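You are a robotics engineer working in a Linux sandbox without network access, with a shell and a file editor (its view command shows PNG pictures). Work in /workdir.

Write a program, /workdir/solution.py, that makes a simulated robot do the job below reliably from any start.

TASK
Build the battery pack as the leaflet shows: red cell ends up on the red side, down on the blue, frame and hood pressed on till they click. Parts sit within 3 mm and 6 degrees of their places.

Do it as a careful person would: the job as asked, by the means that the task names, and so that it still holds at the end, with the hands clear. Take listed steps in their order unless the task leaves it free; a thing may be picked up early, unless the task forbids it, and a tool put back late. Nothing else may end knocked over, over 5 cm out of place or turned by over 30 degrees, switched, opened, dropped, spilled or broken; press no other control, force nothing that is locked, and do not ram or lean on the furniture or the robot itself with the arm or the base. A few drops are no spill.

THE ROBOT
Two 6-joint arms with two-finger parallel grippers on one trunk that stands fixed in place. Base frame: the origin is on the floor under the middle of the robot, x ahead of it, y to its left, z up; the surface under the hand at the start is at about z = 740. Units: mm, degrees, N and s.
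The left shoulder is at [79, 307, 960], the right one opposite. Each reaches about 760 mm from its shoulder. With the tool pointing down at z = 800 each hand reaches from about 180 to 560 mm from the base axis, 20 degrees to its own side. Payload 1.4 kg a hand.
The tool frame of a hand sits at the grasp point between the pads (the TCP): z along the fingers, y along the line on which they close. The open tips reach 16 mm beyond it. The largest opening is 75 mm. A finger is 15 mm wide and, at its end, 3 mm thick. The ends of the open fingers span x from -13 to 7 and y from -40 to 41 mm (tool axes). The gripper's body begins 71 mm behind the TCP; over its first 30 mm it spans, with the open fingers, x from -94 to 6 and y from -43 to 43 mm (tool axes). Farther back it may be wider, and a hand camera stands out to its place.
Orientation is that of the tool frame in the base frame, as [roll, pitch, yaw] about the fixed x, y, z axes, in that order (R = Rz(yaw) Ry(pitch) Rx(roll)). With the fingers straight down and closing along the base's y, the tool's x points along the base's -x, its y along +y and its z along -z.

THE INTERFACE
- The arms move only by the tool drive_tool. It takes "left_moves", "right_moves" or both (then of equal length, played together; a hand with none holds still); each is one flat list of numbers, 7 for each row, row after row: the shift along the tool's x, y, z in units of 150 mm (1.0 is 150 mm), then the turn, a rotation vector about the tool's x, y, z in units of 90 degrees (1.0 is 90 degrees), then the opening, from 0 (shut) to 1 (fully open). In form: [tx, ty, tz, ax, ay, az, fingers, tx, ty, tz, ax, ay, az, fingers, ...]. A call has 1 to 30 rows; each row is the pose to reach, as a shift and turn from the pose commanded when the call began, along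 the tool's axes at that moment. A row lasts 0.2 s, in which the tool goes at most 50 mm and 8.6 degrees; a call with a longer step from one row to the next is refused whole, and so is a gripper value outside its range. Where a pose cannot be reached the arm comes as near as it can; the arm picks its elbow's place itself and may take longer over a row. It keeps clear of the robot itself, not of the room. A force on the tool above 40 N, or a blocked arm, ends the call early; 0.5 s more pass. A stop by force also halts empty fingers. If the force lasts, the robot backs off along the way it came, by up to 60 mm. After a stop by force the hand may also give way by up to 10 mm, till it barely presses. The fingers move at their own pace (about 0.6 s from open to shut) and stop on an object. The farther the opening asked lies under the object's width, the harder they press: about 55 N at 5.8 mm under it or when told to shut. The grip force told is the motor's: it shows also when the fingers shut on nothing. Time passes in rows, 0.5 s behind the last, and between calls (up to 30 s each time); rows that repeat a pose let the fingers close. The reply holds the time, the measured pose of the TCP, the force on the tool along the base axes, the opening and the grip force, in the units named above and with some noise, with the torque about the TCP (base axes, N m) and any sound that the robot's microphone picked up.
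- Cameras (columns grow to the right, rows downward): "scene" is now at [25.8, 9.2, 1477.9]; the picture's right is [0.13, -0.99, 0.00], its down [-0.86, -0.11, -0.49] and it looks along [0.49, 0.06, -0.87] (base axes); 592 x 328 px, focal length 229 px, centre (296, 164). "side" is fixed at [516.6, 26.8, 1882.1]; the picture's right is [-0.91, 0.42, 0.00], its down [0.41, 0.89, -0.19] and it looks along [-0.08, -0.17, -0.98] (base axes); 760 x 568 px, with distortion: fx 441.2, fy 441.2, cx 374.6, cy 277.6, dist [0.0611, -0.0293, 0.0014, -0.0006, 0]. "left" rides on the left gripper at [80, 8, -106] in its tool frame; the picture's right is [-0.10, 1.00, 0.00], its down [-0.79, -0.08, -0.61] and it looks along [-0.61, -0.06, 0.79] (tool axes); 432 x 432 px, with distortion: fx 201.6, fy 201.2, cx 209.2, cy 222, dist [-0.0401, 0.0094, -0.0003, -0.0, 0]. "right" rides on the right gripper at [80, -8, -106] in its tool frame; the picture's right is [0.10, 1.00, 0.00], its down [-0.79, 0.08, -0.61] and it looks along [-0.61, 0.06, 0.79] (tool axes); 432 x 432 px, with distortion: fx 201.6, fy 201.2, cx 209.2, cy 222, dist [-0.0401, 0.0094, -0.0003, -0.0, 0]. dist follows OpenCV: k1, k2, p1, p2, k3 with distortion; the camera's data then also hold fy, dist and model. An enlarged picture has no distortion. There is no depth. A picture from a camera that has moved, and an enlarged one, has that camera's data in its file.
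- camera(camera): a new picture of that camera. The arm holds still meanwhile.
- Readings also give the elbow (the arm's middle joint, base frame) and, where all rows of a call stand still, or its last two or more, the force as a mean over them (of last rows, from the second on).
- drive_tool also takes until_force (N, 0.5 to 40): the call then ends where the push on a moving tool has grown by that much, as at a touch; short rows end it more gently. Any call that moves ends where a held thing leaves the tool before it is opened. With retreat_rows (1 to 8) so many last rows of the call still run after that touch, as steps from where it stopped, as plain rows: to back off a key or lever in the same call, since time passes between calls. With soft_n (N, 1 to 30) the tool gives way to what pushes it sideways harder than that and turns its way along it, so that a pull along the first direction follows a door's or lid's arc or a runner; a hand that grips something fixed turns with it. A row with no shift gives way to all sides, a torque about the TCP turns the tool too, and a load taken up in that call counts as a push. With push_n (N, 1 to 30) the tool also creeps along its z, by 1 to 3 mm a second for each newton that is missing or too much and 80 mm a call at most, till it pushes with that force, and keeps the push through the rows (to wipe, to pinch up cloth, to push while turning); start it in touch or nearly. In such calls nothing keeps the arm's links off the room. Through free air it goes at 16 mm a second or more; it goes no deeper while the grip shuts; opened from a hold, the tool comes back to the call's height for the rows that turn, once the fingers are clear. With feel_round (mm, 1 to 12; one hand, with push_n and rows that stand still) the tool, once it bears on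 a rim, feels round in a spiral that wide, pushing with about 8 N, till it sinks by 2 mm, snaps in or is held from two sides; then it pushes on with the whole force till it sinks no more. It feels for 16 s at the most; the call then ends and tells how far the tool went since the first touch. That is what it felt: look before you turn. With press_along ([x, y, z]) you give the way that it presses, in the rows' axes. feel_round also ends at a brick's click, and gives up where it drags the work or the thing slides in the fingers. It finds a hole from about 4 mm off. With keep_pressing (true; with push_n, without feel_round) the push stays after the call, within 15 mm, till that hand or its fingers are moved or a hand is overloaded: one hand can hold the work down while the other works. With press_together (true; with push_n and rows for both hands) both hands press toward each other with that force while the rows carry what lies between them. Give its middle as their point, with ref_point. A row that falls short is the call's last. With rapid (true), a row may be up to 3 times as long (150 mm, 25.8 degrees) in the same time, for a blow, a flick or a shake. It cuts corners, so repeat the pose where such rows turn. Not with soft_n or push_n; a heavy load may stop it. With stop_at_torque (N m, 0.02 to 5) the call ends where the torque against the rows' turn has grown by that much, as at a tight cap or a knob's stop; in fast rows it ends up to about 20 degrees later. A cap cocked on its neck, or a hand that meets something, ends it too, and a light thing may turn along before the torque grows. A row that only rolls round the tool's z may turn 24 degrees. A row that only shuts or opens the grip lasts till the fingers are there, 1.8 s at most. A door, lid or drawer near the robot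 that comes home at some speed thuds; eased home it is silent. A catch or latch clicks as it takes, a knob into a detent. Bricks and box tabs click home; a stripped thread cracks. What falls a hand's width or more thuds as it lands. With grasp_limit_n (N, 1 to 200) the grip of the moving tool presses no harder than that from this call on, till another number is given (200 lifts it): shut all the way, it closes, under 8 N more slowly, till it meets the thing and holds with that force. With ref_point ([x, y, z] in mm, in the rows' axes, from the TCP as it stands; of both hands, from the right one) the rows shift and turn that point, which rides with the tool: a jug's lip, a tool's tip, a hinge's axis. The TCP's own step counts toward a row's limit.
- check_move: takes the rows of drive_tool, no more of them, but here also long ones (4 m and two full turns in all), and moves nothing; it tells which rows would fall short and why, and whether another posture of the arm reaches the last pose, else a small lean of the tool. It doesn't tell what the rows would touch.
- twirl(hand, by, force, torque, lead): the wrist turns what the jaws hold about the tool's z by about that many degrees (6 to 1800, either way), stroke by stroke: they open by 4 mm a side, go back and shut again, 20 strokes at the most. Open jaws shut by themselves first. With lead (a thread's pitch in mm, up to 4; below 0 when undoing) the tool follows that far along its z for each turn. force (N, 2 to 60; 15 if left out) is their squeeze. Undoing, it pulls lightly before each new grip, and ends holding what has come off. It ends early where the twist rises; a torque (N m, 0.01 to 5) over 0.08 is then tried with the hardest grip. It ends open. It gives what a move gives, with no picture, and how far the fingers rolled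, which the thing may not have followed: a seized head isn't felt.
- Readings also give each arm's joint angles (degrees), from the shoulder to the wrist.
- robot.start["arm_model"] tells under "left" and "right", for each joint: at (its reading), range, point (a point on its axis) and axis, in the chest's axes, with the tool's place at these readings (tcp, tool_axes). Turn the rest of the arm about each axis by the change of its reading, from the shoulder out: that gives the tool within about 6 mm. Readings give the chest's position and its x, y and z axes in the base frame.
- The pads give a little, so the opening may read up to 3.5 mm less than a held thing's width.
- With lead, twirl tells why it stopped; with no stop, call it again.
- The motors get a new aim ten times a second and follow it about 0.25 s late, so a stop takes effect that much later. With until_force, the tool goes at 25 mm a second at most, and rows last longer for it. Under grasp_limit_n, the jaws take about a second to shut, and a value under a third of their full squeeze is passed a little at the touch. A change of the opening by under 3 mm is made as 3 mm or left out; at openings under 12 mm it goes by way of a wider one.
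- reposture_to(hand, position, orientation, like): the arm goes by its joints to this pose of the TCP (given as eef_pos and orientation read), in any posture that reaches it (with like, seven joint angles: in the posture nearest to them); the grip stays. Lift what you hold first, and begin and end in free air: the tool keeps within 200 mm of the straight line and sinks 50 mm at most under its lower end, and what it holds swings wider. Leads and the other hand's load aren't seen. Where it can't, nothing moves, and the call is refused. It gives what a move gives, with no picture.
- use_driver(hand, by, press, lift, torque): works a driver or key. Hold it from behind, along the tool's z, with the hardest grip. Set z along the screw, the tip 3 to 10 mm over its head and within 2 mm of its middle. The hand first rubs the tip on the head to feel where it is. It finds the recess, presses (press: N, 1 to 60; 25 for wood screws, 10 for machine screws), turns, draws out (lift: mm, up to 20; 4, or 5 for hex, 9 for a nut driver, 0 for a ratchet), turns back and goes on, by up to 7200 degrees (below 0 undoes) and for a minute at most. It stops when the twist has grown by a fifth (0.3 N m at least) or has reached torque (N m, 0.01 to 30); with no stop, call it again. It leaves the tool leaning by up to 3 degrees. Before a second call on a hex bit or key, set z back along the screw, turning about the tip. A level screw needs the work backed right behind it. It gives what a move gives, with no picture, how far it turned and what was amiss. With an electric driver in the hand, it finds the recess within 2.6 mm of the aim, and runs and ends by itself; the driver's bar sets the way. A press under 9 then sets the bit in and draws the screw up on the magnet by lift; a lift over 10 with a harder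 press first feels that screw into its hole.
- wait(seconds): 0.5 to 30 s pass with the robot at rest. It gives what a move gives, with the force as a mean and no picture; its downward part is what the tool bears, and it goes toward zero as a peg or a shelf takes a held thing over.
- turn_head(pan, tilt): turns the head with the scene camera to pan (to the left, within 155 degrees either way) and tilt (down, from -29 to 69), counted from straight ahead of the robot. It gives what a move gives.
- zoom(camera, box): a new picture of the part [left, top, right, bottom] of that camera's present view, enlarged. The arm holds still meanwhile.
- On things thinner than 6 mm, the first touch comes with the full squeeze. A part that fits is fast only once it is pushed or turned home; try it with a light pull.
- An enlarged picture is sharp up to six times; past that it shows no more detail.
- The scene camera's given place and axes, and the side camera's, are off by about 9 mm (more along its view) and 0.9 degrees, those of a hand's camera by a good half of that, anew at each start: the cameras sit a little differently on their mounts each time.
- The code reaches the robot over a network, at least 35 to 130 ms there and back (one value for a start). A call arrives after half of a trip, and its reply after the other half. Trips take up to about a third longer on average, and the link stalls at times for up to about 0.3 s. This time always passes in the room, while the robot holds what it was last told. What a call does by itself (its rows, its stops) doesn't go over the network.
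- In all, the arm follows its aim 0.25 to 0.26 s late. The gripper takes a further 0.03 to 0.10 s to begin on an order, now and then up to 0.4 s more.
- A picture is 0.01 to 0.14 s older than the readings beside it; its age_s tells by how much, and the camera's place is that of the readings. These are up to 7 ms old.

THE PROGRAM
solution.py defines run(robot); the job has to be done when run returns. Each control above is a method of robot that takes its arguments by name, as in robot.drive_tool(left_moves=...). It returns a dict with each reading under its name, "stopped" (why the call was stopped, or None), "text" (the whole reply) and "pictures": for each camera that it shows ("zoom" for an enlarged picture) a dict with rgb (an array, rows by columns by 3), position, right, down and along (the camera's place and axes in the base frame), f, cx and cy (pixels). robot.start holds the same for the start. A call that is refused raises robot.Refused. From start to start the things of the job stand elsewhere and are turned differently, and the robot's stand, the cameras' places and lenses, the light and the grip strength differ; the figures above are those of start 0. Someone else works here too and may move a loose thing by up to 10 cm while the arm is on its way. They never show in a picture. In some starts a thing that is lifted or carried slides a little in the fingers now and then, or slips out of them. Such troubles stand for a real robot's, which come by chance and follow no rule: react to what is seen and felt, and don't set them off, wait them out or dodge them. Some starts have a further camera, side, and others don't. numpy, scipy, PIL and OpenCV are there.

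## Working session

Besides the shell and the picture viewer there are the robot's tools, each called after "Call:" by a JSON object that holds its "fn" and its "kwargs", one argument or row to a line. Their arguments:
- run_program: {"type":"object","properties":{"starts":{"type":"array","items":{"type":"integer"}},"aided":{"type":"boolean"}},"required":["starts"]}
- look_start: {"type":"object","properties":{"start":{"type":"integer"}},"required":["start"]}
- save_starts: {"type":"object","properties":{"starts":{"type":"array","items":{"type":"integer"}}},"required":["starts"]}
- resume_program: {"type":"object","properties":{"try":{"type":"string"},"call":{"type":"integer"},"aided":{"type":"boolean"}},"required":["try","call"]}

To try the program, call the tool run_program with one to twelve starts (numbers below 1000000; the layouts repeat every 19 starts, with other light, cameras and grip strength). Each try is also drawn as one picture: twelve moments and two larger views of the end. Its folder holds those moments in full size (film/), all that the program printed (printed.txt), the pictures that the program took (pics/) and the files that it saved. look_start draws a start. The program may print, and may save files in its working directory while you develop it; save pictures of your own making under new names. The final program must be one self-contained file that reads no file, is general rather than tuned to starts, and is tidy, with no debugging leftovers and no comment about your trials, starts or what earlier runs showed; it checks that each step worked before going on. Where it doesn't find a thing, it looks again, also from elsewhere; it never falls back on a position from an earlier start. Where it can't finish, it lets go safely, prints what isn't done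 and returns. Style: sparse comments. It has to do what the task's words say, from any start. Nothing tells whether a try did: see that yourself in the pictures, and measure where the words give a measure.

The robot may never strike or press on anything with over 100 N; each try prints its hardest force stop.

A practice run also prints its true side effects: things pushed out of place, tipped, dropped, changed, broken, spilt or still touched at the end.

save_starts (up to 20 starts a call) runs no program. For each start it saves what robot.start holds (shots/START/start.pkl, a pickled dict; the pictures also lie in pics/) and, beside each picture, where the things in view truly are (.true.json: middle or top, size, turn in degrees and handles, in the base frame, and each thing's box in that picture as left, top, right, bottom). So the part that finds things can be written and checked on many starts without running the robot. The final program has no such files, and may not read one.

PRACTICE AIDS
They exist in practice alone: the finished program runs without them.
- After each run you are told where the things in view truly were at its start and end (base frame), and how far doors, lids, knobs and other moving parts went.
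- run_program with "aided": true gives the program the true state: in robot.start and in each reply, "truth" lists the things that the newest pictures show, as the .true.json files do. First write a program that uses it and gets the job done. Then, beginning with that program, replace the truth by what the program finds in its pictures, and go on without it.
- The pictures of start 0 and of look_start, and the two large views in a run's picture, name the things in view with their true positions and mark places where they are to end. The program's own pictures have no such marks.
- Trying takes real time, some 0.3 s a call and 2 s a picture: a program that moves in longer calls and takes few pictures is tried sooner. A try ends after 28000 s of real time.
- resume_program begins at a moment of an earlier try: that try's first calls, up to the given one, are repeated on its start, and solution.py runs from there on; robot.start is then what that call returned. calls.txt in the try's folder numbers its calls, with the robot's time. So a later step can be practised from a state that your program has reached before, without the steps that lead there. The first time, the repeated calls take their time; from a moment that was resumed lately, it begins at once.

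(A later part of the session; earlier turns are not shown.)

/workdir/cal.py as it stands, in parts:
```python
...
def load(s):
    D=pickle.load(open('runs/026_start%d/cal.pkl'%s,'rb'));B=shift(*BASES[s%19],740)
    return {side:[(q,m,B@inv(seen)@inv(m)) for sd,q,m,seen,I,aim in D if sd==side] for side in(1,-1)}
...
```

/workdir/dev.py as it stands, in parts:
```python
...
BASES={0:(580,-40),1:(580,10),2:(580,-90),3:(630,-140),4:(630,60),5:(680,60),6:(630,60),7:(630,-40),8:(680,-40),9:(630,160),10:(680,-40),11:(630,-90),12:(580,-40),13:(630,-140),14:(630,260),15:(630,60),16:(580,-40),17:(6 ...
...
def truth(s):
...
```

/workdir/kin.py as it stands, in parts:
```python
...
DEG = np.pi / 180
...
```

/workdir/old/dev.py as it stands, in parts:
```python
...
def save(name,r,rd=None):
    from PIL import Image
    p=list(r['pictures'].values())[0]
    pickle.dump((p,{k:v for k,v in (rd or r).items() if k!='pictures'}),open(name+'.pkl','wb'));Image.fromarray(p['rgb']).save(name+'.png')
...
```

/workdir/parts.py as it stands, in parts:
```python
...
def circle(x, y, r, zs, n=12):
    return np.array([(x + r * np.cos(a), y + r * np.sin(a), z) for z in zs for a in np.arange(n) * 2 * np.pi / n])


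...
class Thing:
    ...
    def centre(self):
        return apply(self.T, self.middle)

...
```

Call:
{"fn": "run_program", "kwargs": {
  "starts": [82,83,84,85,86,88,89,90,91,92,93,94]
}}

```text
start 82: the program ran to its end; ended at 902 s after 506 calls; force stops 0; side effects: none; picture: runs/042_start82/film.png
truly, at the start (base frame, mm): green pack cell middle [573.0, 174.0, 775.0], turned 70.0 degrees; green pack cell middle [441.0, 166.0, 775.0], turned 174.0 degrees; green pack cell middle [390.0, 401.0, 775.0], turned -165.0 degrees; green pack cell middle [544.0, 307.0, 779.0], turned -102.0 degrees; green pack cell middle [506.0, 366.0, 779.0], turned -102.0 degrees; green pack cell middle [565.0, 405.0, 779.0], turned -102.0 degrees; red bus bar middle [464.0, 36.0, 754.0], turned -171.0 degrees; blue bus bar middle [348.0, -388.0, 754.0], turned -91.0 degrees; green circuit board middle [630.0, -273.0, 749.0], turned -55.0 degrees; white spacer frame middle [507.0, -224.0, 749.0], turned 141.0 degrees; clear pack hood middle [759.0, -329.0, 773.0], turned 21.0 degrees; thing middle [569.0, -545.0, 779.0], turned -90.0 degrees; yellow cell holder middle [530.0, 361.0, 751.0], turned -102.0 degrees; thing middle [571.0, 665.0, 778.0], turned -90.0 degrees
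truly, at the end (base frame, mm): green pack cell middle [617.0, 60.0, 789.0], turned 71.0 degrees; green pack cell middle [618.0, 34.0, 789.0], turned 169.0 degrees; green pack cell middle [617.0, 86.0, 789.0], turned 155.0 degrees; green pack cell middle [643.0, 85.0, 789.0], turned -124.0 degrees; green pack cell middle [643.0, 34.0, 789.0], turned -131.0 degrees; green pack cell middle [643.0, 60.0, 789.0], turned -146.0 degrees; red bus bar middle [618.0, 60.0, 838.0], turned -91.0 degrees; blue bus bar middle [644.0, 60.0, 838.0], turned -91.0 degrees; green circuit board middle [631.0, 60.0, 842.0], turned -90.0 degrees; white spacer frame middle [631.0, 60.0, 822.0], turned 89.0 degrees; clear pack hood middle [631.0, 60.0, 824.0], turned 90.0 degrees
The pack is built.

start 83: the program ran to its end; ended at 992 s after 564 calls; force stops 0; side effects: none; picture: runs/042_start83/film.png
truly, at the start (base frame, mm): green pack cell middle [486.0, 36.0, 775.0], turned 20.0 degrees; green pack cell middle [431.0, 24.0, 775.0], turned 10.0 degrees; green pack cell middle [564.0, 316.0, 775.0], turned 80.0 degrees; green pack cell middle [623.0, 168.0, 779.0], turned -58.0 degrees; green pack cell middle [554.0, 183.0, 779.0], turned -58.0 degrees; green pack cell middle [570.0, 252.0, 779.0], turned -58.0 degrees; red bus bar middle [519.0, -330.0, 754.0], turned 56.0 degrees; blue bus bar middle [433.0, -454.0, 754.0], turned 179.0 degrees; green circuit board middle [471.0, -101.0, 749.0], turned -126.0 degrees; white spacer frame middle [572.0, -203.0, 749.0], turned -5.0 degrees; clear pack hood middle [777.0, -327.0, 773.0], turned 22.0 degrees; thing middle [571.0, 565.0, 778.0], turned -90.0 degrees; thing middle [569.0, -645.0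, 779.0], turned -90.0 degrees
truly, at the end (base frame, mm): green pack cell middle [617.0, -13.0, 789.0], turned 11.0 degrees; green pack cell middle [617.0, -65.0, 789.0], turned -11.0 degrees; green pack cell middle [617.0, -40.0, 789.0], turned 39.0 degrees; green pack cell middle [643.0, -65.0, 789.0], turned -82.0 degrees; green pack cell middle [643.0, -40.0, 789.0], turned -82.0 degrees; green pack cell middle [643.0, -13.0, 789.0], turned -85.0 degrees; red bus bar middle [617.0, -40.0, 838.0], turned -91.0 degrees; blue bus bar middle [643.0, -40.0, 838.0], turned -90.0 degrees; green circuit board middle [630.0, -40.0, 842.0], turned -90.0 degrees; white spacer frame middle [630.0, -40.0, 822.0], turned 90.0 degrees; clear pack hood middle [630.0, -40.0, 824.0], turned 90.0 degrees
The pack is built.

start 84: the program ran to its end; ended at 1018 s after 555 calls; force stops 0; side effects: none; picture: runs/042_start84/film.png
truly, at the start (base frame, mm): green pack cell middle [706.0, 105.0, 775.0], turned 11.0 degrees; green pack cell middle [619.0, 76.0, 775.0], turned -162.0 degrees; green pack cell middle [495.0, 59.0, 775.0], turned -165.0 degrees; green pack cell middle [572.0, 216.0, 779.0], turned -68.0 degrees; green pack cell middle [507.0, 243.0, 779.0], turned -68.0 degrees; green pack cell middle [535.0, 308.0, 779.0], turned -68.0 degrees; red bus bar middle [561.0, -386.0, 754.0], turned 90.0 degrees; blue bus bar middle [473.0, -495.0, 754.0], turned -119.0 degrees; green circuit board middle [429.0, -223.0, 749.0], turned 83.0 degrees; white spacer frame middle [511.0, -97.0, 749.0], turned -17.0 degrees; clear pack hood middle [675.0, -334.0, 773.0], turned -152.0 degrees; yellow cell holder middle [530.0, 253.0,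 751.0], turned -68.0 degrees; thing middle [621.0, 565.0, 778.0], turned -90.0 degrees
truly, at the end (base frame, mm): green pack cell middle [667.0, -15.0, 789.0], turned -12.0 degrees; green pack cell middle [667.0, -67.0, 789.0], turned -171.0 degrees; green pack cell middle [667.0, -41.0, 789.0], turned 173.0 degrees; green pack cell middle [693.0, -67.0, 789.0], turned -99.0 degrees; green pack cell middle [693.0, -40.0, 789.0], turned -101.0 degrees; green pack cell middle [692.0, -14.0, 789.0], turned -88.0 degrees; red bus bar middle [666.0, -40.0, 838.0], turned -90.0 degrees; blue bus bar middle [693.0, -40.0, 838.0], turned -90.0 degrees; green circuit board middle [679.0, -40.0, 842.0], turned -90.0 degrees; white spacer frame middle [680.0, -41.0, 822.0], turned -90.0 degrees; clear pack hood middle [680.0, -41.0, 824.0], turned 89.0 degrees
The pack is built.

start 85: the program ran to its end; ended at 844 s after 481 calls; force stops 0; side effects: none; picture: runs/042_start85/film.png
truly, at the start (base frame, mm): green pack cell middle [554.0, 284.0, 775.0], turned 102.0 degrees; green pack cell middle [416.0, 232.0, 775.0], turned -115.0 degrees; green pack cell middle [469.0, 256.0, 775.0], turned 156.0 degrees; green pack cell middle [493.0, 349.0, 779.0], turned -92.0 degrees; green pack cell middle [445.0, 400.0, 779.0], turned -92.0 degrees; green pack cell middle [496.0, 449.0, 779.0], turned -92.0 degrees; red bus bar middle [321.0, -124.0, 754.0], turned -107.0 degrees; blue bus bar middle [497.0, -40.0, 754.0], turned -93.0 degrees; green circuit board middle [485.0, 139.0, 749.0], turned -84.0 degrees; white spacer frame middle [354.0, 146.0, 749.0], turned 36.0 degrees; clear pack hood middle [728.0, -62.0, 773.0], turned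 -97.0 degrees; yellow cell holder middle [470.0, 400.0, 751.0], turned -92.0 degrees; pack base middle [630.0, 160.0, 781.0], turned -90.0 degrees
truly, at the end (base frame, mm): green pack cell middle [617.0, 160.0, 789.0], turned 82.0 degrees; green pack cell middle [617.0, 186.0, 789.0], turned -114.0 degrees; green pack cell middle [617.0, 134.0, 789.0], turned 126.0 degrees; green pack cell middle [643.0, 134.0, 789.0], turned -122.0 degrees; green pack cell middle [643.0, 186.0, 789.0], turned -122.0 degrees; green pack cell middle [643.0, 160.0, 789.0], turned -124.0 degrees; red bus bar middle [617.0, 160.0, 838.0], turned -90.0 degrees; blue bus bar middle [643.0, 160.0, 838.0], turned -89.0 degrees; green circuit board middle [631.0, 159.0, 842.0], turned -90.0 degrees; white spacer frame middle [630.0, 160.0, 822.0], turned 90.0 degrees; clear pack hood middle [630.0, 160.0, 824.0], turned 90.0 degrees
The pack is built.

start 86: the program ran to its end; ended at 993 s after 534 calls; force stops 0; side effects: none; picture: runs/042_start86/film.png
truly, at the start (base frame, mm): green pack cell middle [582.0, 251.0, 775.0], turned -121.0 degrees; green pack cell middle [750.0, 132.0, 775.0], turned -93.0 degrees; green pack cell middle [451.0, 7.0, 775.0], turned 155.0 degrees; green pack cell middle [506.0, 183.0, 779.0], turned -64.0 degrees; green pack cell middle [439.0, 206.0, 779.0], turned -64.0 degrees; green pack cell middle [462.0, 273.0, 779.0], turned -64.0 degrees; red bus bar middle [556.0, -474.0, 754.0], turned -166.0 degrees; blue bus bar middle [500.0, -395.0, 754.0], turned -14.0 degrees; green circuit board middle [559.0, -295.0, 749.0], turned -23.0 degrees; white spacer frame middle [511.0, -170.0, 749.0], turned -5.0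 degrees; clear pack hood middle [710.0, -235.0, 773.0], turned -21.0 degrees; yellow cell holder middle [462.0, 217.0, 751.0], turned -64.0 degrees; thing middle [621.0, 565.0, 778.0], turned -90.0 degrees
truly, at the end (base frame, mm): green pack cell middle [667.0, -15.0, 789.0], turned -110.0 degrees; green pack cell middle [667.0, -67.0, 789.0], turned -113.0 degrees; green pack cell middle [666.0, -41.0, 789.0], turned 137.0 degrees; green pack cell middle [693.0, -66.0, 789.0], turned -94.0 degrees; green pack cell middle [692.0, -41.0, 789.0], turned -101.0 degrees; green pack cell middle [692.0, -15.0, 789.0], turned -95.0 degrees; red bus bar middle [667.0, -40.0, 838.0], turned -90.0 degrees; blue bus bar middle [693.0, -40.0, 838.0], turned -90.0 degrees; green circuit board middle [679.0, -41.0, 842.0], turned -90.0 degrees; white spacer frame middle [679.0, -41.0, 822.0], turned 90.0 degrees; clear pack hood middle [679.0, -41.0, 824.0], turned 90.0 degrees
The pack is built.

start 88: the program ran to its end; ended at 1209 s after 646 calls; force stops 0; side effects: none; picture: runs/042_start88/film.png
truly, at the start (base frame, mm): green pack cell middle [563.0, 60.0, 775.0], turned 19.0 degrees; green pack cell middle [483.0, -40.0, 775.0], turned 91.0 degrees; green pack cell middle [500.0, 65.0, 775.0], turned 178.0 degrees; green pack cell middle [484.0, 221.0, 779.0], turned -105.0 degrees; green pack cell middle [449.0, 282.0, 779.0], turned -105.0 degrees; green pack cell middle [510.0, 317.0, 779.0], turned -105.0 degrees; red bus bar middle [419.0, -493.0, 754.0], turned 51.0 degrees; blue bus bar middle [369.0, -95.0, 754.0], turned -14.0 degrees; green circuit board middle [398.0, -294.0, 749.0], turned 60.0 degrees; white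 spacer frame middle [552.0, -215.0, 749.0], turned 150.0 degrees; clear pack hood middle [642.0, -390.0, 773.0], turned 73.0 degrees; yellow cell holder middle [473.0, 275.0, 751.0], turned -105.0 degrees; thing middle [521.0, 565.0, 778.0], turned -90.0 degrees; pack base middle [580.0, -40.0, 781.0], turned -90.0 degrees; thing middle [627.0, 565.0, 778.0], turned -90.0 degrees
truly, at the end (base frame, mm): green pack cell middle [567.0, -14.0, 789.0], turned 18.0 degrees; green pack cell middle [567.0, -40.0, 789.0], turned 88.0 degrees; green pack cell middle [567.0, -66.0, 789.0], turned 167.0 degrees; green pack cell middle [593.0, -66.0, 789.0], turned -146.0 degrees; green pack cell middle [593.0, -14.0, 789.0], turned -137.0 degrees; green pack cell middle [593.0, -40.0, 789.0], turned -146.0 degrees; red bus bar middle [568.0, -40.0, 838.0], turned -90.0 degrees; blue bus bar middle [593.0, -40.0, 838.0], turned -90.0 degrees; green circuit board middle [580.0, -40.0, 842.0], turned -90.0 degrees; white spacer frame middle [580.0, -40.0, 822.0], turned 90.0 degrees; clear pack hood middle [580.0, -40.0, 824.0], turned 90.0 degrees
Setback: the right arm was stopped
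Setback: the right arm was stopped
The pack is built.

start 89: the program ran to its end; ended at 815 s after 456 calls; force stops 0; side effects: none; picture: runs/042_start89/film.png
truly, at the start (base frame, mm): green pack cell middle [629.0, 63.0, 775.0], turned -51.0 degrees; green pack cell middle [489.0, 49.0, 775.0], turned -92.0 degrees; green pack cell middle [595.0, 12.0, 775.0], turned 7.0 degrees; green pack cell middle [521.0, 113.0, 779.0], turned -83.0 degrees; green pack cell middle [466.0, 156.0, 779.0], turned -83.0 degrees; green pack cell middle [510.0, 212.0, 779.0], turned -83.0 degrees; red bus bar middle [507.0, -421.0, 754.0], turned 54.0 degrees; blue bus bar middle [647.0, -311.0, 754.0], turned -69.0 degrees; green circuit board middle [482.0, -96.0, 749.0], turned -117.0 degrees; white spacer frame middle [333.0, -116.0, 749.0], turned 115.0 degrees; clear pack hood middle [331.0, -307.0, 773.0], turned 85.0 degrees; thing middle [571.0, 465.0, 778.0], turned -90.0 degrees; pack base middle [630.0, -140.0, 781.0], turned -90.0 degrees; yellow cell holder middle [490.0, 159.0, 751.0], turned -83.0 degrees; thing middle [571.0, 675.0, 778.0], turned -90.0 degrees; thing middle [677.0, 465.0, 778.0], turned -90.0 degrees
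truly, at the end (base frame, mm): green pack cell middle [617.0, -115.0, 789.0], turned -60.0 degrees; green pack cell middle [617.0, -141.0, 789.0], turned -118.0 degrees; green pack cell middle [618.0, -167.0, 789.0], turned -12.0 degrees; green pack cell middle [644.0, -166.0, 789.0], turned -118.0 degrees; green pack cell middle [643.0, -140.0, 789.0], turned -124.0 degrees; green pack cell middle [643.0, -115.0, 789.0], turned -103.0 degrees; red bus bar middle [617.0, -141.0, 838.0], turned -90.0 degrees; blue bus bar middle [644.0, -141.0, 838.0], turned -90.0 degrees; green circuit board middle [631.0, -142.0, 842.0], turned -90.0 degrees; white spacer frame middle [630.0, -141.0, 822.0], turned 90.0 degrees; clear pack hood middle [630.0, -141.0, 824.0], turned 91.0 degrees
The pack is built.

start 90: the program ran to its end; ended at 1054 s after 570 calls; force stops 0; side effects: none; picture: runs/042_start90/film.png
truly, at the start (base frame, mm): green pack cell middle [528.0, 654.0, 775.0], turned -154.0 degrees; green pack cell middle [516.0, 372.0, 775.0], turned 18.0 degrees; green pack cell middle [406.0, 261.0, 775.0], turned -151.0 degrees; green pack cell middle [428.0, 398.0, 779.0], turned -87.0 degrees; green pack cell middle [376.0, 446.0, 779.0], turned -87.0 degrees; green pack cell middle [423.0, 498.0, 779.0], turned -87.0 degrees; red bus bar middle [458.0, -92.0, 754.0], turned 68.0 degrees; blue bus bar middle [402.0, 161.0, 754.0], turned 95.0 degrees; green circuit board middle [499.0, 69.0, 749.0], turned -23.0 degrees; white spacer frame middle [538.0, -87.0, 749.0], turned -97.0 degrees; clear pack hood middle [739.0, -105.0, 773.0], turned -34.0 degrees; yellow cell holder middle [401.0, 447.0, 751.0], turned -87.0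 degrees; thing middle [569.0, -345.0, 779.0], turned -90.0 degrees; thing middle [677.0, -345.0, 779.0], turned -90.0 degrees
truly, at the end (base frame, mm): green pack cell middle [617.0, 285.0, 789.0], turned 166.0 degrees; green pack cell middle [617.0, 259.0, 789.0], turned 8.0 degrees; green pack cell middle [617.0, 234.0, 789.0], turned -152.0 degrees; green pack cell middle [643.0, 233.0, 789.0], turned -117.0 degrees; green pack cell middle [643.0, 285.0, 789.0], turned -106.0 degrees; green pack cell middle [643.0, 259.0, 789.0], turned -116.0 degrees; red bus bar middle [616.0, 259.0, 838.0], turned -90.0 degrees; blue bus bar middle [642.0, 259.0, 838.0], turned -90.0 degrees; green circuit board middle [630.0, 259.0, 842.0], turned -90.0 degrees; white spacer frame middle [630.0, 259.0, 822.0], turned -90.0 degrees; clear pack hood middle [630.0, 259.0, 824.0], turned 91.0 degrees
Setback: the red bus bar is not where it was
Setback: the fingers missed the hood
The pack is built.

start 91: the program ran to its end; ended at 887 s after 532 calls; force stops 0; side effects: none; picture: runs/042_start91/film.png
truly, at the start (base frame, mm): green pack cell middle [671.0, 223.0, 775.0], turned -95.0 degrees; green pack cell middle [615.0, 351.0, 775.0], turned -135.0 degrees; green pack cell middle [359.0, 362.0, 775.0], turned 93.0 degrees; green pack cell middle [526.0, 289.0, 779.0], turned -98.0 degrees; green pack cell middle [483.0, 345.0, 779.0], turned -98.0 degrees; green pack cell middle [540.0, 388.0, 779.0], turned -98.0 degrees; red bus bar middle [414.0, -347.0, 754.0], turned -61.0 degrees; blue bus bar middle [394.0, -82.0, 754.0], turned -5.0 degrees; green circuit board middle [489.0, 135.0, 749.0], turned -141.0 degrees;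 white spacer frame middle [535.0, -107.0, 749.0], turned -142.0 degrees; clear pack hood middle [553.0, -250.0, 773.0], turned -48.0 degrees; yellow cell holder middle [508.0, 342.0, 751.0], turned -98.0 degrees; pack base middle [630.0, 60.0, 781.0], turned -90.0 degrees; thing middle [571.0, 665.0, 778.0], turned -90.0 degrees
truly, at the end (base frame, mm): green pack cell middle [616.0, 34.0, 789.0], turned -117.0 degrees; green pack cell middle [617.0, 61.0, 789.0], turned -166.0 degrees; green pack cell middle [616.0, 86.0, 789.0], turned 42.0 degrees; green pack cell middle [642.0, 34.0, 789.0], turned -139.0 degrees; green pack cell middle [643.0, 86.0, 789.0], turned -140.0 degrees; green pack cell middle [643.0, 60.0, 789.0], turned -141.0 degrees; red bus bar middle [617.0, 60.0, 838.0], turned -90.0 degrees; blue bus bar middle [642.0, 60.0, 838.0], turned -90.0 degrees; green circuit board middle [630.0, 59.0, 842.0], turned -90.0 degrees; white spacer frame middle [630.0, 60.0, 822.0], turned -90.0 degrees; clear pack hood middle [630.0, 60.0, 824.0], turned 90.0 degrees
The pack is built.

start 92: the program ran to its end; ended at 989 s after 523 calls; force stops 0; side effects: none; picture: runs/042_start92/film.png
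truly, at the start (base frame, mm): green pack cell middle [399.0, 304.0, 775.0], turned -75.0 degrees; green pack cell middle [427.0, 19.0, 775.0], turned 3.0 degrees; green pack cell middle [450.0, -63.0, 775.0], turned -168.0 degrees; green pack cell middle [618.0, 187.0, 779.0], turned -67.0 degrees; green pack cell middle [552.0, 213.0, 779.0], turned -67.0 degrees; green pack cell middle [578.0, 279.0, 779.0], turned -67.0 degrees; red bus bar middle [437.0, -468.0, 754.0], turned 68.0 degrees; blue bus bar middle [398.0, -294.0, 754.0], turned 86.0 degrees; green circuit board middle [314.0, -45.0, 749.0], turned 83.0 degrees; white spacer frame middle [534.0, -278.0, 749.0], turned -86.0 degrees; clear pack hood middle [663.0, -275.0, 773.0], turned 9.0 degrees; thing middle [521.0, 565.0, 778.0], turned -90.0 degrees; pack base middle [580.0, -40.0, 781.0], turned -90.0 degrees; thing middle [627.0, 565.0, 778.0], turned -90.0 degrees; yellow cell holder middle [575.0, 223.0, 751.0], turned -67.0 degrees
truly, at the end (base frame, mm): green pack cell middle [567.0, -40.0, 789.0], turned -104.0 degrees; green pack cell middle [567.0, -66.0, 789.0], turned -16.0 degrees; green pack cell middle [567.0, -14.0, 789.0], turned -168.0 degrees; green pack cell middle [593.0, -66.0, 789.0], turned -85.0 degrees; green pack cell middle [593.0, -40.0, 789.0], turned -78.0 degrees; green pack cell middle [593.0, -13.0, 789.0], turned -106.0 degrees; red bus bar middle [567.0, -40.0, 838.0], turned -90.0 degrees; blue bus bar middle [593.0, -40.0, 838.0], turned -90.0 degrees; green circuit board middle [579.0, -40.0, 842.0], turned -91.0 degrees; white spacer frame middle [580.0, -40.0, 822.0], turned -90.0 degrees; clear pack hood middle [580.0, -40.0, 824.0], turned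 90.0 degrees
The pack is built.

start 93: the program ran to its end; ended at 849 s after 489 calls; force stops 0; side effects: none; picture: runs/042_start93/film.png
truly, at the start (base frame, mm): green pack cell middle [520.0, 97.0, 775.0], turned -70.0 degrees; green pack cell middle [518.0, 197.0, 775.0], turned -157.0 degrees; green pack cell middle [540.0, -17.0, 775.0], turned -53.0 degrees; green pack cell middle [582.0, 299.0, 779.0], turned -75.0 degrees; green pack cell middle [521.0, 334.0, 779.0], turned -75.0 degrees; green pack cell middle [556.0, 395.0, 779.0], turned -75.0 degrees; red bus bar middle [404.0, -360.0, 754.0], turned -142.0 degrees; blue bus bar middle [495.0, -65.0, 754.0], turned 9.0 degrees; green circuit board middle [437.0, 41.0, 749.0], turned -104.0 degrees; white spacer frame middle [416.0, -208.0, 749.0], turned -7.0 degrees; clear pack hood middle [652.0, -211.0, 773.0], turned -111.0 degrees; yellow cell holder middle [545.0, 341.0, 751.0], turned -75.0 degrees; thing middle [571.0, 665.0, 778.0], turned -90.0 degrees; pack base middle [630.0, 60.0, 781.0], turned -90.0 degrees
truly, at the end (base frame, mm): green pack cell middle [617.0, 59.0, 789.0], turned -71.0 degrees; green pack cell middle [617.0, 33.0, 789.0], turned -176.0 degrees; green pack cell middle [617.0, 86.0, 789.0], turned -43.0 degrees; green pack cell middle [642.0, 33.0, 789.0], turned -101.0 degrees; green pack cell middle [643.0, 60.0, 789.0], turned -100.0 degrees; green pack cell middle [643.0, 86.0, 789.0], turned -103.0 degrees; red bus bar middle [617.0, 60.0, 838.0], turned -90.0 degrees; blue bus bar middle [643.0, 59.0, 838.0], turned -90.0 degrees; green circuit board middle [630.0, 59.0, 842.0], turned -90.0 degrees; white spacer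 frame middle [630.0, 59.0, 822.0], turned 90.0 degrees; clear pack hood middle [630.0, 59.0, 824.0], turned 90.0 degrees
The pack is built.

start 94: the program ran to its end; ended at 1004 s after 565 calls; force stops 0; side effects: none; picture: runs/042_start94/film.png
truly, at the start (base frame, mm): green pack cell middle [517.0, 149.0, 775.0], turned 120.0 degrees; green pack cell middle [606.0, 273.0, 775.0], turned -102.0 degrees; green pack cell middle [410.0, 202.0, 775.0], turned -2.0 degrees; green pack cell middle [484.0, 305.0, 779.0], turned -69.0 degrees; green pack cell middle [419.0, 334.0, 779.0], turned -69.0 degrees; green pack cell middle [449.0, 399.0, 779.0], turned -69.0 degrees; red bus bar middle [560.0, -198.0, 754.0], turned -32.0 degrees; blue bus bar middle [467.0, 69.0, 754.0], turned 79.0 degrees; green circuit board middle [375.0, 55.0, 749.0], turned 120.0 degrees; white spacer frame middle [368.0, -119.0, 749.0], turned -165.0 degrees; clear pack hood middle [668.0, -365.0, 773.0], turned -34.0 degrees; yellow cell holder middle [443.0, 343.0, 751.0], turned -69.0 degrees; thing middle [571.0, 665.0, 778.0], turned -90.0 degrees; pack base middle [630.0, 60.0, 781.0], turned -90.0 degrees
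truly, at the end (base frame, mm): green pack cell middle [617.0, 34.0, 789.0], turned 100.0 degrees; green pack cell middle [617.0, 60.0, 789.0], turned -123.0 degrees; green pack cell middle [617.0, 86.0, 789.0], turned -3.0 degrees; green pack cell middle [643.0, 61.0, 789.0], turned -79.0 degrees; green pack cell middle [643.0, 87.0, 789.0], turned -100.0 degrees; green pack cell middle [643.0, 34.0, 789.0], turned -91.0 degrees; red bus bar middle [617.0, 60.0, 838.0], turned -91.0 degrees; blue bus bar middle [643.0, 60.0, 838.0], turned -90.0 degrees; green circuit board middle [631.0, 60.0, 842.0], turned -90.0 degrees; white spacer frame middle [630.0, 60.0, 822.0], turned -90.0 degrees; clear pack hood middle [630.0, 60.0, 824.0], turned 90.0 degrees
Setback: something is in the way of the right hand
The pack is built.
```

```bash
cd /workdir && ./lg 041_start71 "TAKE hood" | head -90; cat runs/042_start94/calls.txt | head -3; ls runs/042_start94 runs/042_start94/pics | head -20
```

```text
TAKE hood right tow q [15.11 71.39 84.82 -47.83 17.41 95.76] cost 27.60 [780.6]
 see 276 r hood q 0.63 moved [-2.61 -2.83 7.68 1.04 -0.58 0.47]
 see 277 r hood q 0.61 moved [-0.79 -2.16 -1.53 -0.08 -0.39 0.14]
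 servo [-0.92 1.88 6.94] 0.96
 see 278 r hood q 0.63 moved [1.03 -0.81 0.33 -0.06 -0.27 -0.09]
 servo [-1.64 0.76 -2.42] 0.24
 see 279 r hood q 0.56 moved [0.18 -0.53 -0.1 -0.04 -0.21 -0.26]
 servo [-0.7 -0.16 -0.26] 0.32
 see 280 r hood q 0.64 moved [-0.84 -1.27 0.36 -0.59 0.24 0.9 ]
 servo [-0.41 -0.16 0.52] 0.39
 gripped 13.30 10.60
 distrust left [-0.04 0.03 -0.07 0.06 -0.07 -0.01 0.11 -0.04 -0.02] False
 distrust right [0. 0.13 -0.58 0.39 -0.29 0.53 0.38 -0.12 -1.87] False
 truth 1 []
survey [('holder', [404, 449, 751], 0), ('hood', [273, 295, 772], 90)]
TAKE hood right tow q [53.75 76.52 71.02 -44.66 -39.91 80.84] cost 21.59 [847.7]
 see 281 r hood q 0.48 moved [2.58 -9.28 12.29 -0.2 -4.05 -0.49]
 see 282 r hood q 0.55 moved [-2.88 2.41 -1.85 0.15 0.62 -1.26]
 servo [-1.15 -2.74 3.28] 0.53
 see 283 r hood q 0.69 moved [-1.93 3.48 -3.05 0.51 1. -1.05]
 servo [-1.24 -4.57 -0.86] 0.81
 see 284 r hood q 0.65 moved [-1.83 1.64 0.83 -0.28 0.79 -0.77]
 servo [1.37 0.99 9.81] 2.15
 see 285 r hood q 0.66 moved [-0.54 -0.1 -0.84 0.09 0.55 -0.52]
 servo [1.35 1.71 7.3 ] 1.86
 see 286 r hood q 0.66 moved [-0.24 -0.06 -0.6 -0.02 0.4 -0.21]
 servo [-0.16 0.27 -0.3 ] 1.29
 see 287 r hood q 0.60 moved [-0.09 0.96 0.75 0.18 0.3 0.02]
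 servo [-2.15 -0.35 -0.78] 0.24
 see 288 r hood q 0.63 moved [0.12 -0.01 0.27 -0.08 0.25 0.06]
 servo [-0.43 0.89 -1.08] 1.03
 see 289 r hood q 0.31 moved [-1.26 -0.96 1.73 -1.52 0.41 -0.01]
 servo [-2.39 0.04 0.49] 0.28
 see 290 r hood q 0.36 moved [-1.82 -0.42 2.97 -1.47 0.57 -0.12]
 servo [-1.16 0.24 0.9 ] 0.26
 gripped 0.00 2.50
TROUBLE the fingers missed the hood [892.9] 
 distrust left [-0. -0. 0. 0. 0. -0. 0.04 -0.02 -0. ] False
 distrust right [-0. -0.14 0.47 0.97 0.44 -0.73 0.34 0.09 0.93] False
 truth 2 []
survey [('holder', [404, 450, 751], 0), ('hood', [276, 298, 773], 89)]
 handle 291 [0.52, 0.010970973000718297]
 see 292 l hood q 0.72 moved [6.11 -1.43 -4.15 -0.04 0.31 -0.43]
TAKE hood left final q [-7.8 33.83 111.91 47.4 -3.19 11.1 ] cost 3.19 [929.4]
 see 293 l hood q 0.70 moved [1.06 -0.64 0.28 0.06 -0.81 -0.34]
 see 294 l hood q 0.69 moved [0.3 -0.22 0.43 0.08 -0.49 -0.34]
 servo [-0.57 -0.06 0.48] 0.26
 see 295 l hood q 0.68 moved [0.17 -0.25 0.2 -0.14 -0.14 -0.43]
 servo [2.19 -0.16 1.9 ] 0.46
 see 296 l hood q 0.68 moved [0.25 0.42 0.06 -0.12 -0.18 -0.31]
 servo [2.03 -0.31 2.28] 0.58
 see 297 l hood q 0.65 moved [-0.17 0.38 -0.11 -0.31 -0.1 -0.03]
 servo [0.72 0.48 -0.51] 0.45
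 see 298 l hood q 0.67 moved [0.09 0.1 0.34 0.09 -0.15 -0.18]
 servo [-0.31 1.56 -0.16] 0.09
 see 299 l hood q 0.66 moved [-0.04 -0.03 -0.17 -0.02 -0. 0.03]
 servo [0.23 -0.7 -0.99] 0.45
 gripped 43.40 44.00
 see 300 l hood q 0.68 moved [-0.2 0.42 -0.09 -0.3 0.1 -0.18]
INSERT hood q [-5.58 30.11 115.18 -41.98 -6.11 -1.15] [950.0]
WATCH [-193.29 -277.68 272.53 1. ] [39.06 42.93 51.3 37.96 -12.56 -7.41]
 see 301 r base q 0.71 moved [-1.19 1.62 1.91 0.03 -0.17 0.11]
 see 302 l hood q 0.68 moved [-0.98 0.26 -0.3 0.2 1.02 0.04]
 see 303 r base q 0.68 moved [-0.39 -0.96 0.8 -0.16 -0.16 -0.15]
 see 304 r hood q 0.57 moved [-0.13 -0.79 -8.09 0.34 -0.31 -0.32]
 see 305 l hood q 0.65 moved [-0.59 -0.08 1.05 -0.13 0.81 -0.42]
 see 306 r base q 0.70 moved [-0.31 -0.73 1.23 -0.01 -0.08 -0.04]
 see 307 r hood q 0.60 moved [0.47 -0.74 1.41 0.28 -0.38 -0.1 ]
 servo [0.12 -0.83 0.9 ] 0.42
 see 308 l hood q 0.70 moved [-0.07 -0.04 0.97 -0.16 0.34 -0.16]
 see 309 r base q 0.69 moved [-0.64 -1.09 1.12 -0.06 0.23 -0.05]
 see 310 r hood q 0.61 moved [2.43 3.23 0.04 0.48 -1.47 0.22]
 servo [-1.03 -1.59 -0.64] 0.96
 see 311 l hood q 0.72 moved [-0.62 -0.15 1.34 -0.25 0.83 -0.54]
 see 312 r base q 0.69 moved [-0.59 -1.23 1.09 -0.06 0.29 -0.04]
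 see 313 r hood q 0.59 moved [0.99 1.11 -0.07 0.38 -0.79 0.05]
 servo [-0.23 -1.93 1.17] 0.77
 see 314 l hood q 0.71 moved [-0.6 0.04 1.11 0.09 0.99 -0.1 ]
 see 315 r base q 0.70 moved [0.01 -0.43 0.58 0.13 0.06 -0.01]
 see 316 r hood q 0.63 moved [1.95 1.14 -0.22 0.06 -0.94 0.14]
 servo [1.05 -0.9 0.46] 0.30
 see 317 l hood q 0.68 moved [-0.46 0. 1.3 -0. 1.02 0.02]
 see 318 r base q 0.71 moved [-0.13 -0.4 0.74 0.14 0.01 0.01]
 see 319 r hood q 0.65 moved [1.68 1.43 -0.21 0.21 -0.94 0.15]
 servo [-0.43 -0.75 -0.01] 0.33
 sunk -2.05
 see 320 l hood q 0.68 moved [4.59 2. -0.59 -0.18 0.86 -0.18]
 see 321 r base q 0.68 moved [0.88 0.11 0.43 0.33 -0.24 0.02]
 see 322 r hood q 0.65 moved [-0.15 -1.85 -0.67 -1.06 0.68 0.28]
 inserted [0.07 0.67 0.76 0.22 0.31 0.45] [0.1 -0.4 -0.6]
1 1.4 s reposture_to
2 3.7 s reposture_to
3 4.8 s turn_head
runs/042_start94:
calls.txt
film
film.png
pics
printed.txt
solution.py

runs/042_start94/pics:
000_left.json
000_left.png
000_right.json
000_right.png
000_scene.json
000_scene.png
000_side.json
000_side.png
004_scene.json
004_scene.png
005_zoom.json
```

```bash
cd /workdir && cat tp.py; cat dev.py | head -70; ls shots | head -30; python3 - <<'EOF'
import json,glob
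d=json.load(open(glob.glob('/workdir/shots/0/pics/*scene.true.json')[0]))
print(json.dumps(d)[:1500])
EOF
```

```text
from plan import *
from dev import *
class A:
    def __init__(s,side): s.side=side;s.foot=np.array([60,300*side,960.]);s.mount=pose(ry(-37.7)@rz(90),(80,8*side,-106));s.hand=Hand(s.mount);s.shunned=[];s.name='L' if side>0 else 'R';s.tcp=fk(s.foot,np.array([85*side,-10,80,75,0,0.]));s.parked=True
    def azimuth(s,p): return np.arctan2(p[1]-300*s.side,p[0]-60)/DEG
    def reach(s,T): return ik(s.foot,T)
def world(s):
    P=Planner();P.arms=[A(1),A(-1)];tr=truth(s);P.base=[t for t in tr if t.kind=='base'][0];P.loose=[t for t in tr if t.kind!='base'];bx,by=P.base.T[:2,3]
    w=Shape();w.box(0,200,-214,214,-10,300,'');P.walls=[Thing('wall',pose(ry(24),(bx+110,by,740)),w)]
    for side in(-1,1):
        w=Shape()
        for back,top in ((0,85),(20,175),(120,240)): w.box(0,500,side*back,side*350,0,top,'')
        P.walls.append(Thing('wall',shift(bx-114,by+side*521,740),w))
    P.bench=np.array([(bx-510,by-690),(900,by-690),(900,by+690),(bx-510,by+690)],np.float32)
    return P
def tl(T): return int(round(np.arctan2(T[:2,2]@-T[:2,0]/max(norm(T[:2,0]),1e-6) if abs(T[2,0])<.99 else -T[2,0],-T[2,2])/DEG))
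if __name__=='__main__':
  for s in map(int,sys.argv[1:]):
    P=world(s);out=[];t0=time.time()
    for kind,seat in SEATS:
        c=[t for t in P.loose if t.kind==kind]
        if not c: out.append(kind+':none');continue
        hops=[(P.plan(t,seat,0),t) for t in c];hops=[h for h in hops if h[0]]
        t=min(hops,key=lambda h:h[0].cost)[1] if hops else c[0];txt=''
        for k in range(5):
            h=P.plan(t,seat)
            if not h: txt+='FAIL'+str(np.round(t.centre[:2]).astype(int));break
            txt+=f'{h.arm.name}{tl(h.source@h.grip) if not h.tow else ("W" if h.width<5 else "H")+str(np.round(ik(h.arm.foot,h.source@h.grip)[0]).astype(int).tolist())+str(np.round(ik(h.arm.foot,h.target@h.grip)[0]).astype(int).tolist())}';t.T=h.target
            if h.final: txt+=f'({h.cost:.0f})';break
            txt+='>'
        P.loose.remove(t);t.T=P.base.T@seat;P.placed.append(t);out.append(kind[:2]+':'+txt)
    print(s,'%.0fs'%(time.time()-t0),' '.join(out),flush=True)
import pickle,sys,json,glob,time
from parts import *
from PIL import Image
np.set_printoptions(precision=2,suppress=True,linewidth=200)
BASES={0:(580,-40),1:(580,10),2:(580,-90),3:(630,-140),4:(630,60),5:(680,60),6:(630,60),7:(630,-40),8:(680,-40),9:(630,160),10:(680,-40),11:(630,-90),12:(580,-40),13:(630,-140),14:(630,260),15:(630,60),16:(580,-40),17:(630,10),18:(630,60)}
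def conv(t):
    n,c,y=t['name'],t['centre'],t['yaw'];p=(c[0],c[1],740)
    if 'cell' in n and 'holder' not in n: return Thing('minus',shift(c[0],c[1],744)) if t['tilt']>90 else Thing('plus',shift(*p))
    for k,kind,a in (('holder','holder',90),('frame','frame',90),('red bus','red',90),('blue bus','blue',-90),('board','board',90)):
        if k in n: return Thing(kind,pose(rz(y+a),p))
    if 'hood' in n: return Thing('hood',pose(rz(y-90)@ry(90),(c[0],c[1],772.5))@shift(0,0,-49.5))
def truth(s):
    seen={}
    for f in sorted(glob.glob(f'/workdir/shots/{s%19}/pics/*.true.json')):
        for t in json.load(open(f))['things']: seen[(t['name'],tuple(t['centre']))]=t
    out=[x for x in map(conv,seen.values()) if x]+[Thing('base',shift(*BASES[s%19],740))]
    if not any(t.kind=='holder' for t in out):
        c=[t for t in seen.values() if 'cell' in t['name'] and t['tilt']>90];m=np.mean([t['centre'] for t in c],0);R=rz(c[0]['yaw']+90)
        out.append(Thing('holder',pose(R,(m[0],m[1],740))@shift(-8.3,0,0)))
    return out
def draw(v,items,k=1.5):
    im=cv2.resize((255*(v.rgb/255.)**.7).astype(np.uint8),None,fx=k,fy=k,interpolation=cv2.INTER_CUBIC)
    for i,(s,T,*o) in enumerate(items):
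        for u in visible(v,s,T,*o)[1]: cv2.circle(im,tuple(np.round(((u+.5)*k-.5)*8).astype(int)),6,[(255,0,255),(255,255,0),(0,255,255)][i%3],-1,cv2.LINE_AA,3)
    return im
def sheet(ims,out,cols=3):
    h=max(i.shape[0] for i in ims);w=max(i.shape[1] for i in ims);M=np.zeros((h*((len(ims)+cols-1)//cols),w*cols,3),np.uint8)
    for k,i in enumerate(ims): M[k//cols*h:k//cols*h+i.shape[0],k%cols*w:k%cols*w+i.shape[1]]=i
    Image.fromarray(M).save(out)
0
1
10
11
12
13
14
15
16
17
18
2
3
4
5
6
7
8
9
{"time_s": 0.0, "things": [{"name": "green pack cell", "centre": [613.0, 86.0, 775.0], "size": [21.0, 21.0, 70.0], "yaw": -39.0, "tilt": 0, "foot_top_z": [740.0, 810.0], "box": [291, 112, 297, 128]}, {"name": "green pack cell", "centre": [519.0, 355.0, 775.0], "size": [21.0, 21.0, 70.0], "yaw": -179.0, "tilt": 0, "foot_top_z": [740.0, 810.0], "box": [215, 125, 225, 140]}, {"name": "green pack cell", "centre": [417.0, -35.0, 775.0], "size": [21.0, 21.0, 70.0], "yaw": 68.0, "tilt": 0, "foot_top_z": [740.0, 810.0], "box": [318, 160, 325, 174]}, {"name": "green pack cell", "centre": [500.0, 143.0, 779.0], "size": [21.0, 21.0, 70.0], "yaw": -95.0, "tilt": 180, "foot_top_z": [744.0, 814.0], "box": [271, 134, 278, 147]}, {"name": "green pack cell", "centre": [454.0, 197.0, 779.0], "size": [21.0, 21.0, 70.0], "yaw": -95.0, "tilt": 180, "foot_top_z": [744.0, 814.0], "box": [253, 143, 261, 156]}, {"name": "green pack cell", "centre": [508.0, 242.0, 779.0], "size": [21.0, 21.0, 70.0], "yaw": -95.0, "tilt": 180, "foot_top_z": [744.0, 814.0], "box": [244, 129, 253, 143]}, {"name": "red bus bar", "centre": [463.0, -233.0, 754.0], "size": [99.0, 20.0, 28.0], "yaw": -24.0, "tilt": 0, "foot_top_z": [740.0, 768.0], "box": [368, 155, 383, 179]}, {"name": "blue bus bar", "centre": [423.0, -150.0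, 754.0], "size": [99.0, 20.0, 28.0], "yaw": -162.0, "tilt": 0, "foot_top_z": [740.0, 768.0], "box": [346, 161, 360, 187]}, {"name": "green circuit board", "centre": [425.0, -397.0, 749.0], "size": [72.0,
```

```bash
cd /workdir && cat > dist.py <<'EOF'
from dev import *
import collections
D=collections.defaultdict(list)
for s in range(19):
    tr=truth(s);b=np.array(BASES[s])
    for t in tr:
        if t.kind!='base': D[t.kind].append(np.r_[t.centre[:2]-b,t.centre[:2],np.arctan2(t.T[1,0],t.T[0,0])/DEG])
for k,v in D.items():
    v=np.array(v);print(k,len(v),'rel x',v[:,0].min().round(),v[:,0].max().round(),'rel y',v[:,1].min().round(),v[:,1].max().round(),'abs x',v[:,2].min().round(),v[:,2].max().round(),'abs y',v[:,3].min().round(),v[:,3].max().round())
im=np.full((700,1400,3),255,np.uint8)
col=dict(plus=(0,160,0),minus=(0,80,0),holder=(200,200,0),frame=(120,120,120),red=(255,0,0),blue=(0,0,255),board=(0,200,200),hood=(200,0,200))
for k,v in D.items():
    if k=='minus': continue
    for x,y,*_ in v: cv2.circle(im,(int(700-y),int(250-x)),5,col[k],-1)
cv2.rectangle(im,(700-84,250-54),(700+84,250+54),(0,0,0),1)
Image.fromarray(im).save('pics/dist.png')
EOF
python3 dist.py
```

```text
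plus 57 rel x -279.0 70.0 rel y -96.0 396.0 abs x 333.0 750.0 abs y -236.0 654.0
minus 57 rel x -254.0 38.0 rel y 138.0 385.0 abs x 376.0 634.0 abs y 28.0 498.0
red 19 rel x -309.0 149.0 rel y -453.0 -24.0 abs x 321.0 779.0 abs y -493.0 36.0
blue 19 rel x -295.0 61.0 rel y -455.0 9.0 abs x 335.0 647.0 abs y -495.0 161.0
board 19 rel x -266.0 0.0 rel y -357.0 82.0 abs x 314.0 630.0 abs y -397.0 139.0
frame 19 rel x -316.0 -28.0 rel y -426.0 99.0 abs x 264.0 572.0 abs y -516.0 146.0
hood 19 rel x -356.0 154.0 rel y -433.0 -167.0 abs x 224.0 784.0 abs y -476.0 -62.0
holder 19 rel x -229.0 -5.0 rel y 187.0 331.0 abs x 401.0 590.0 abs y 84.0 447.0
```

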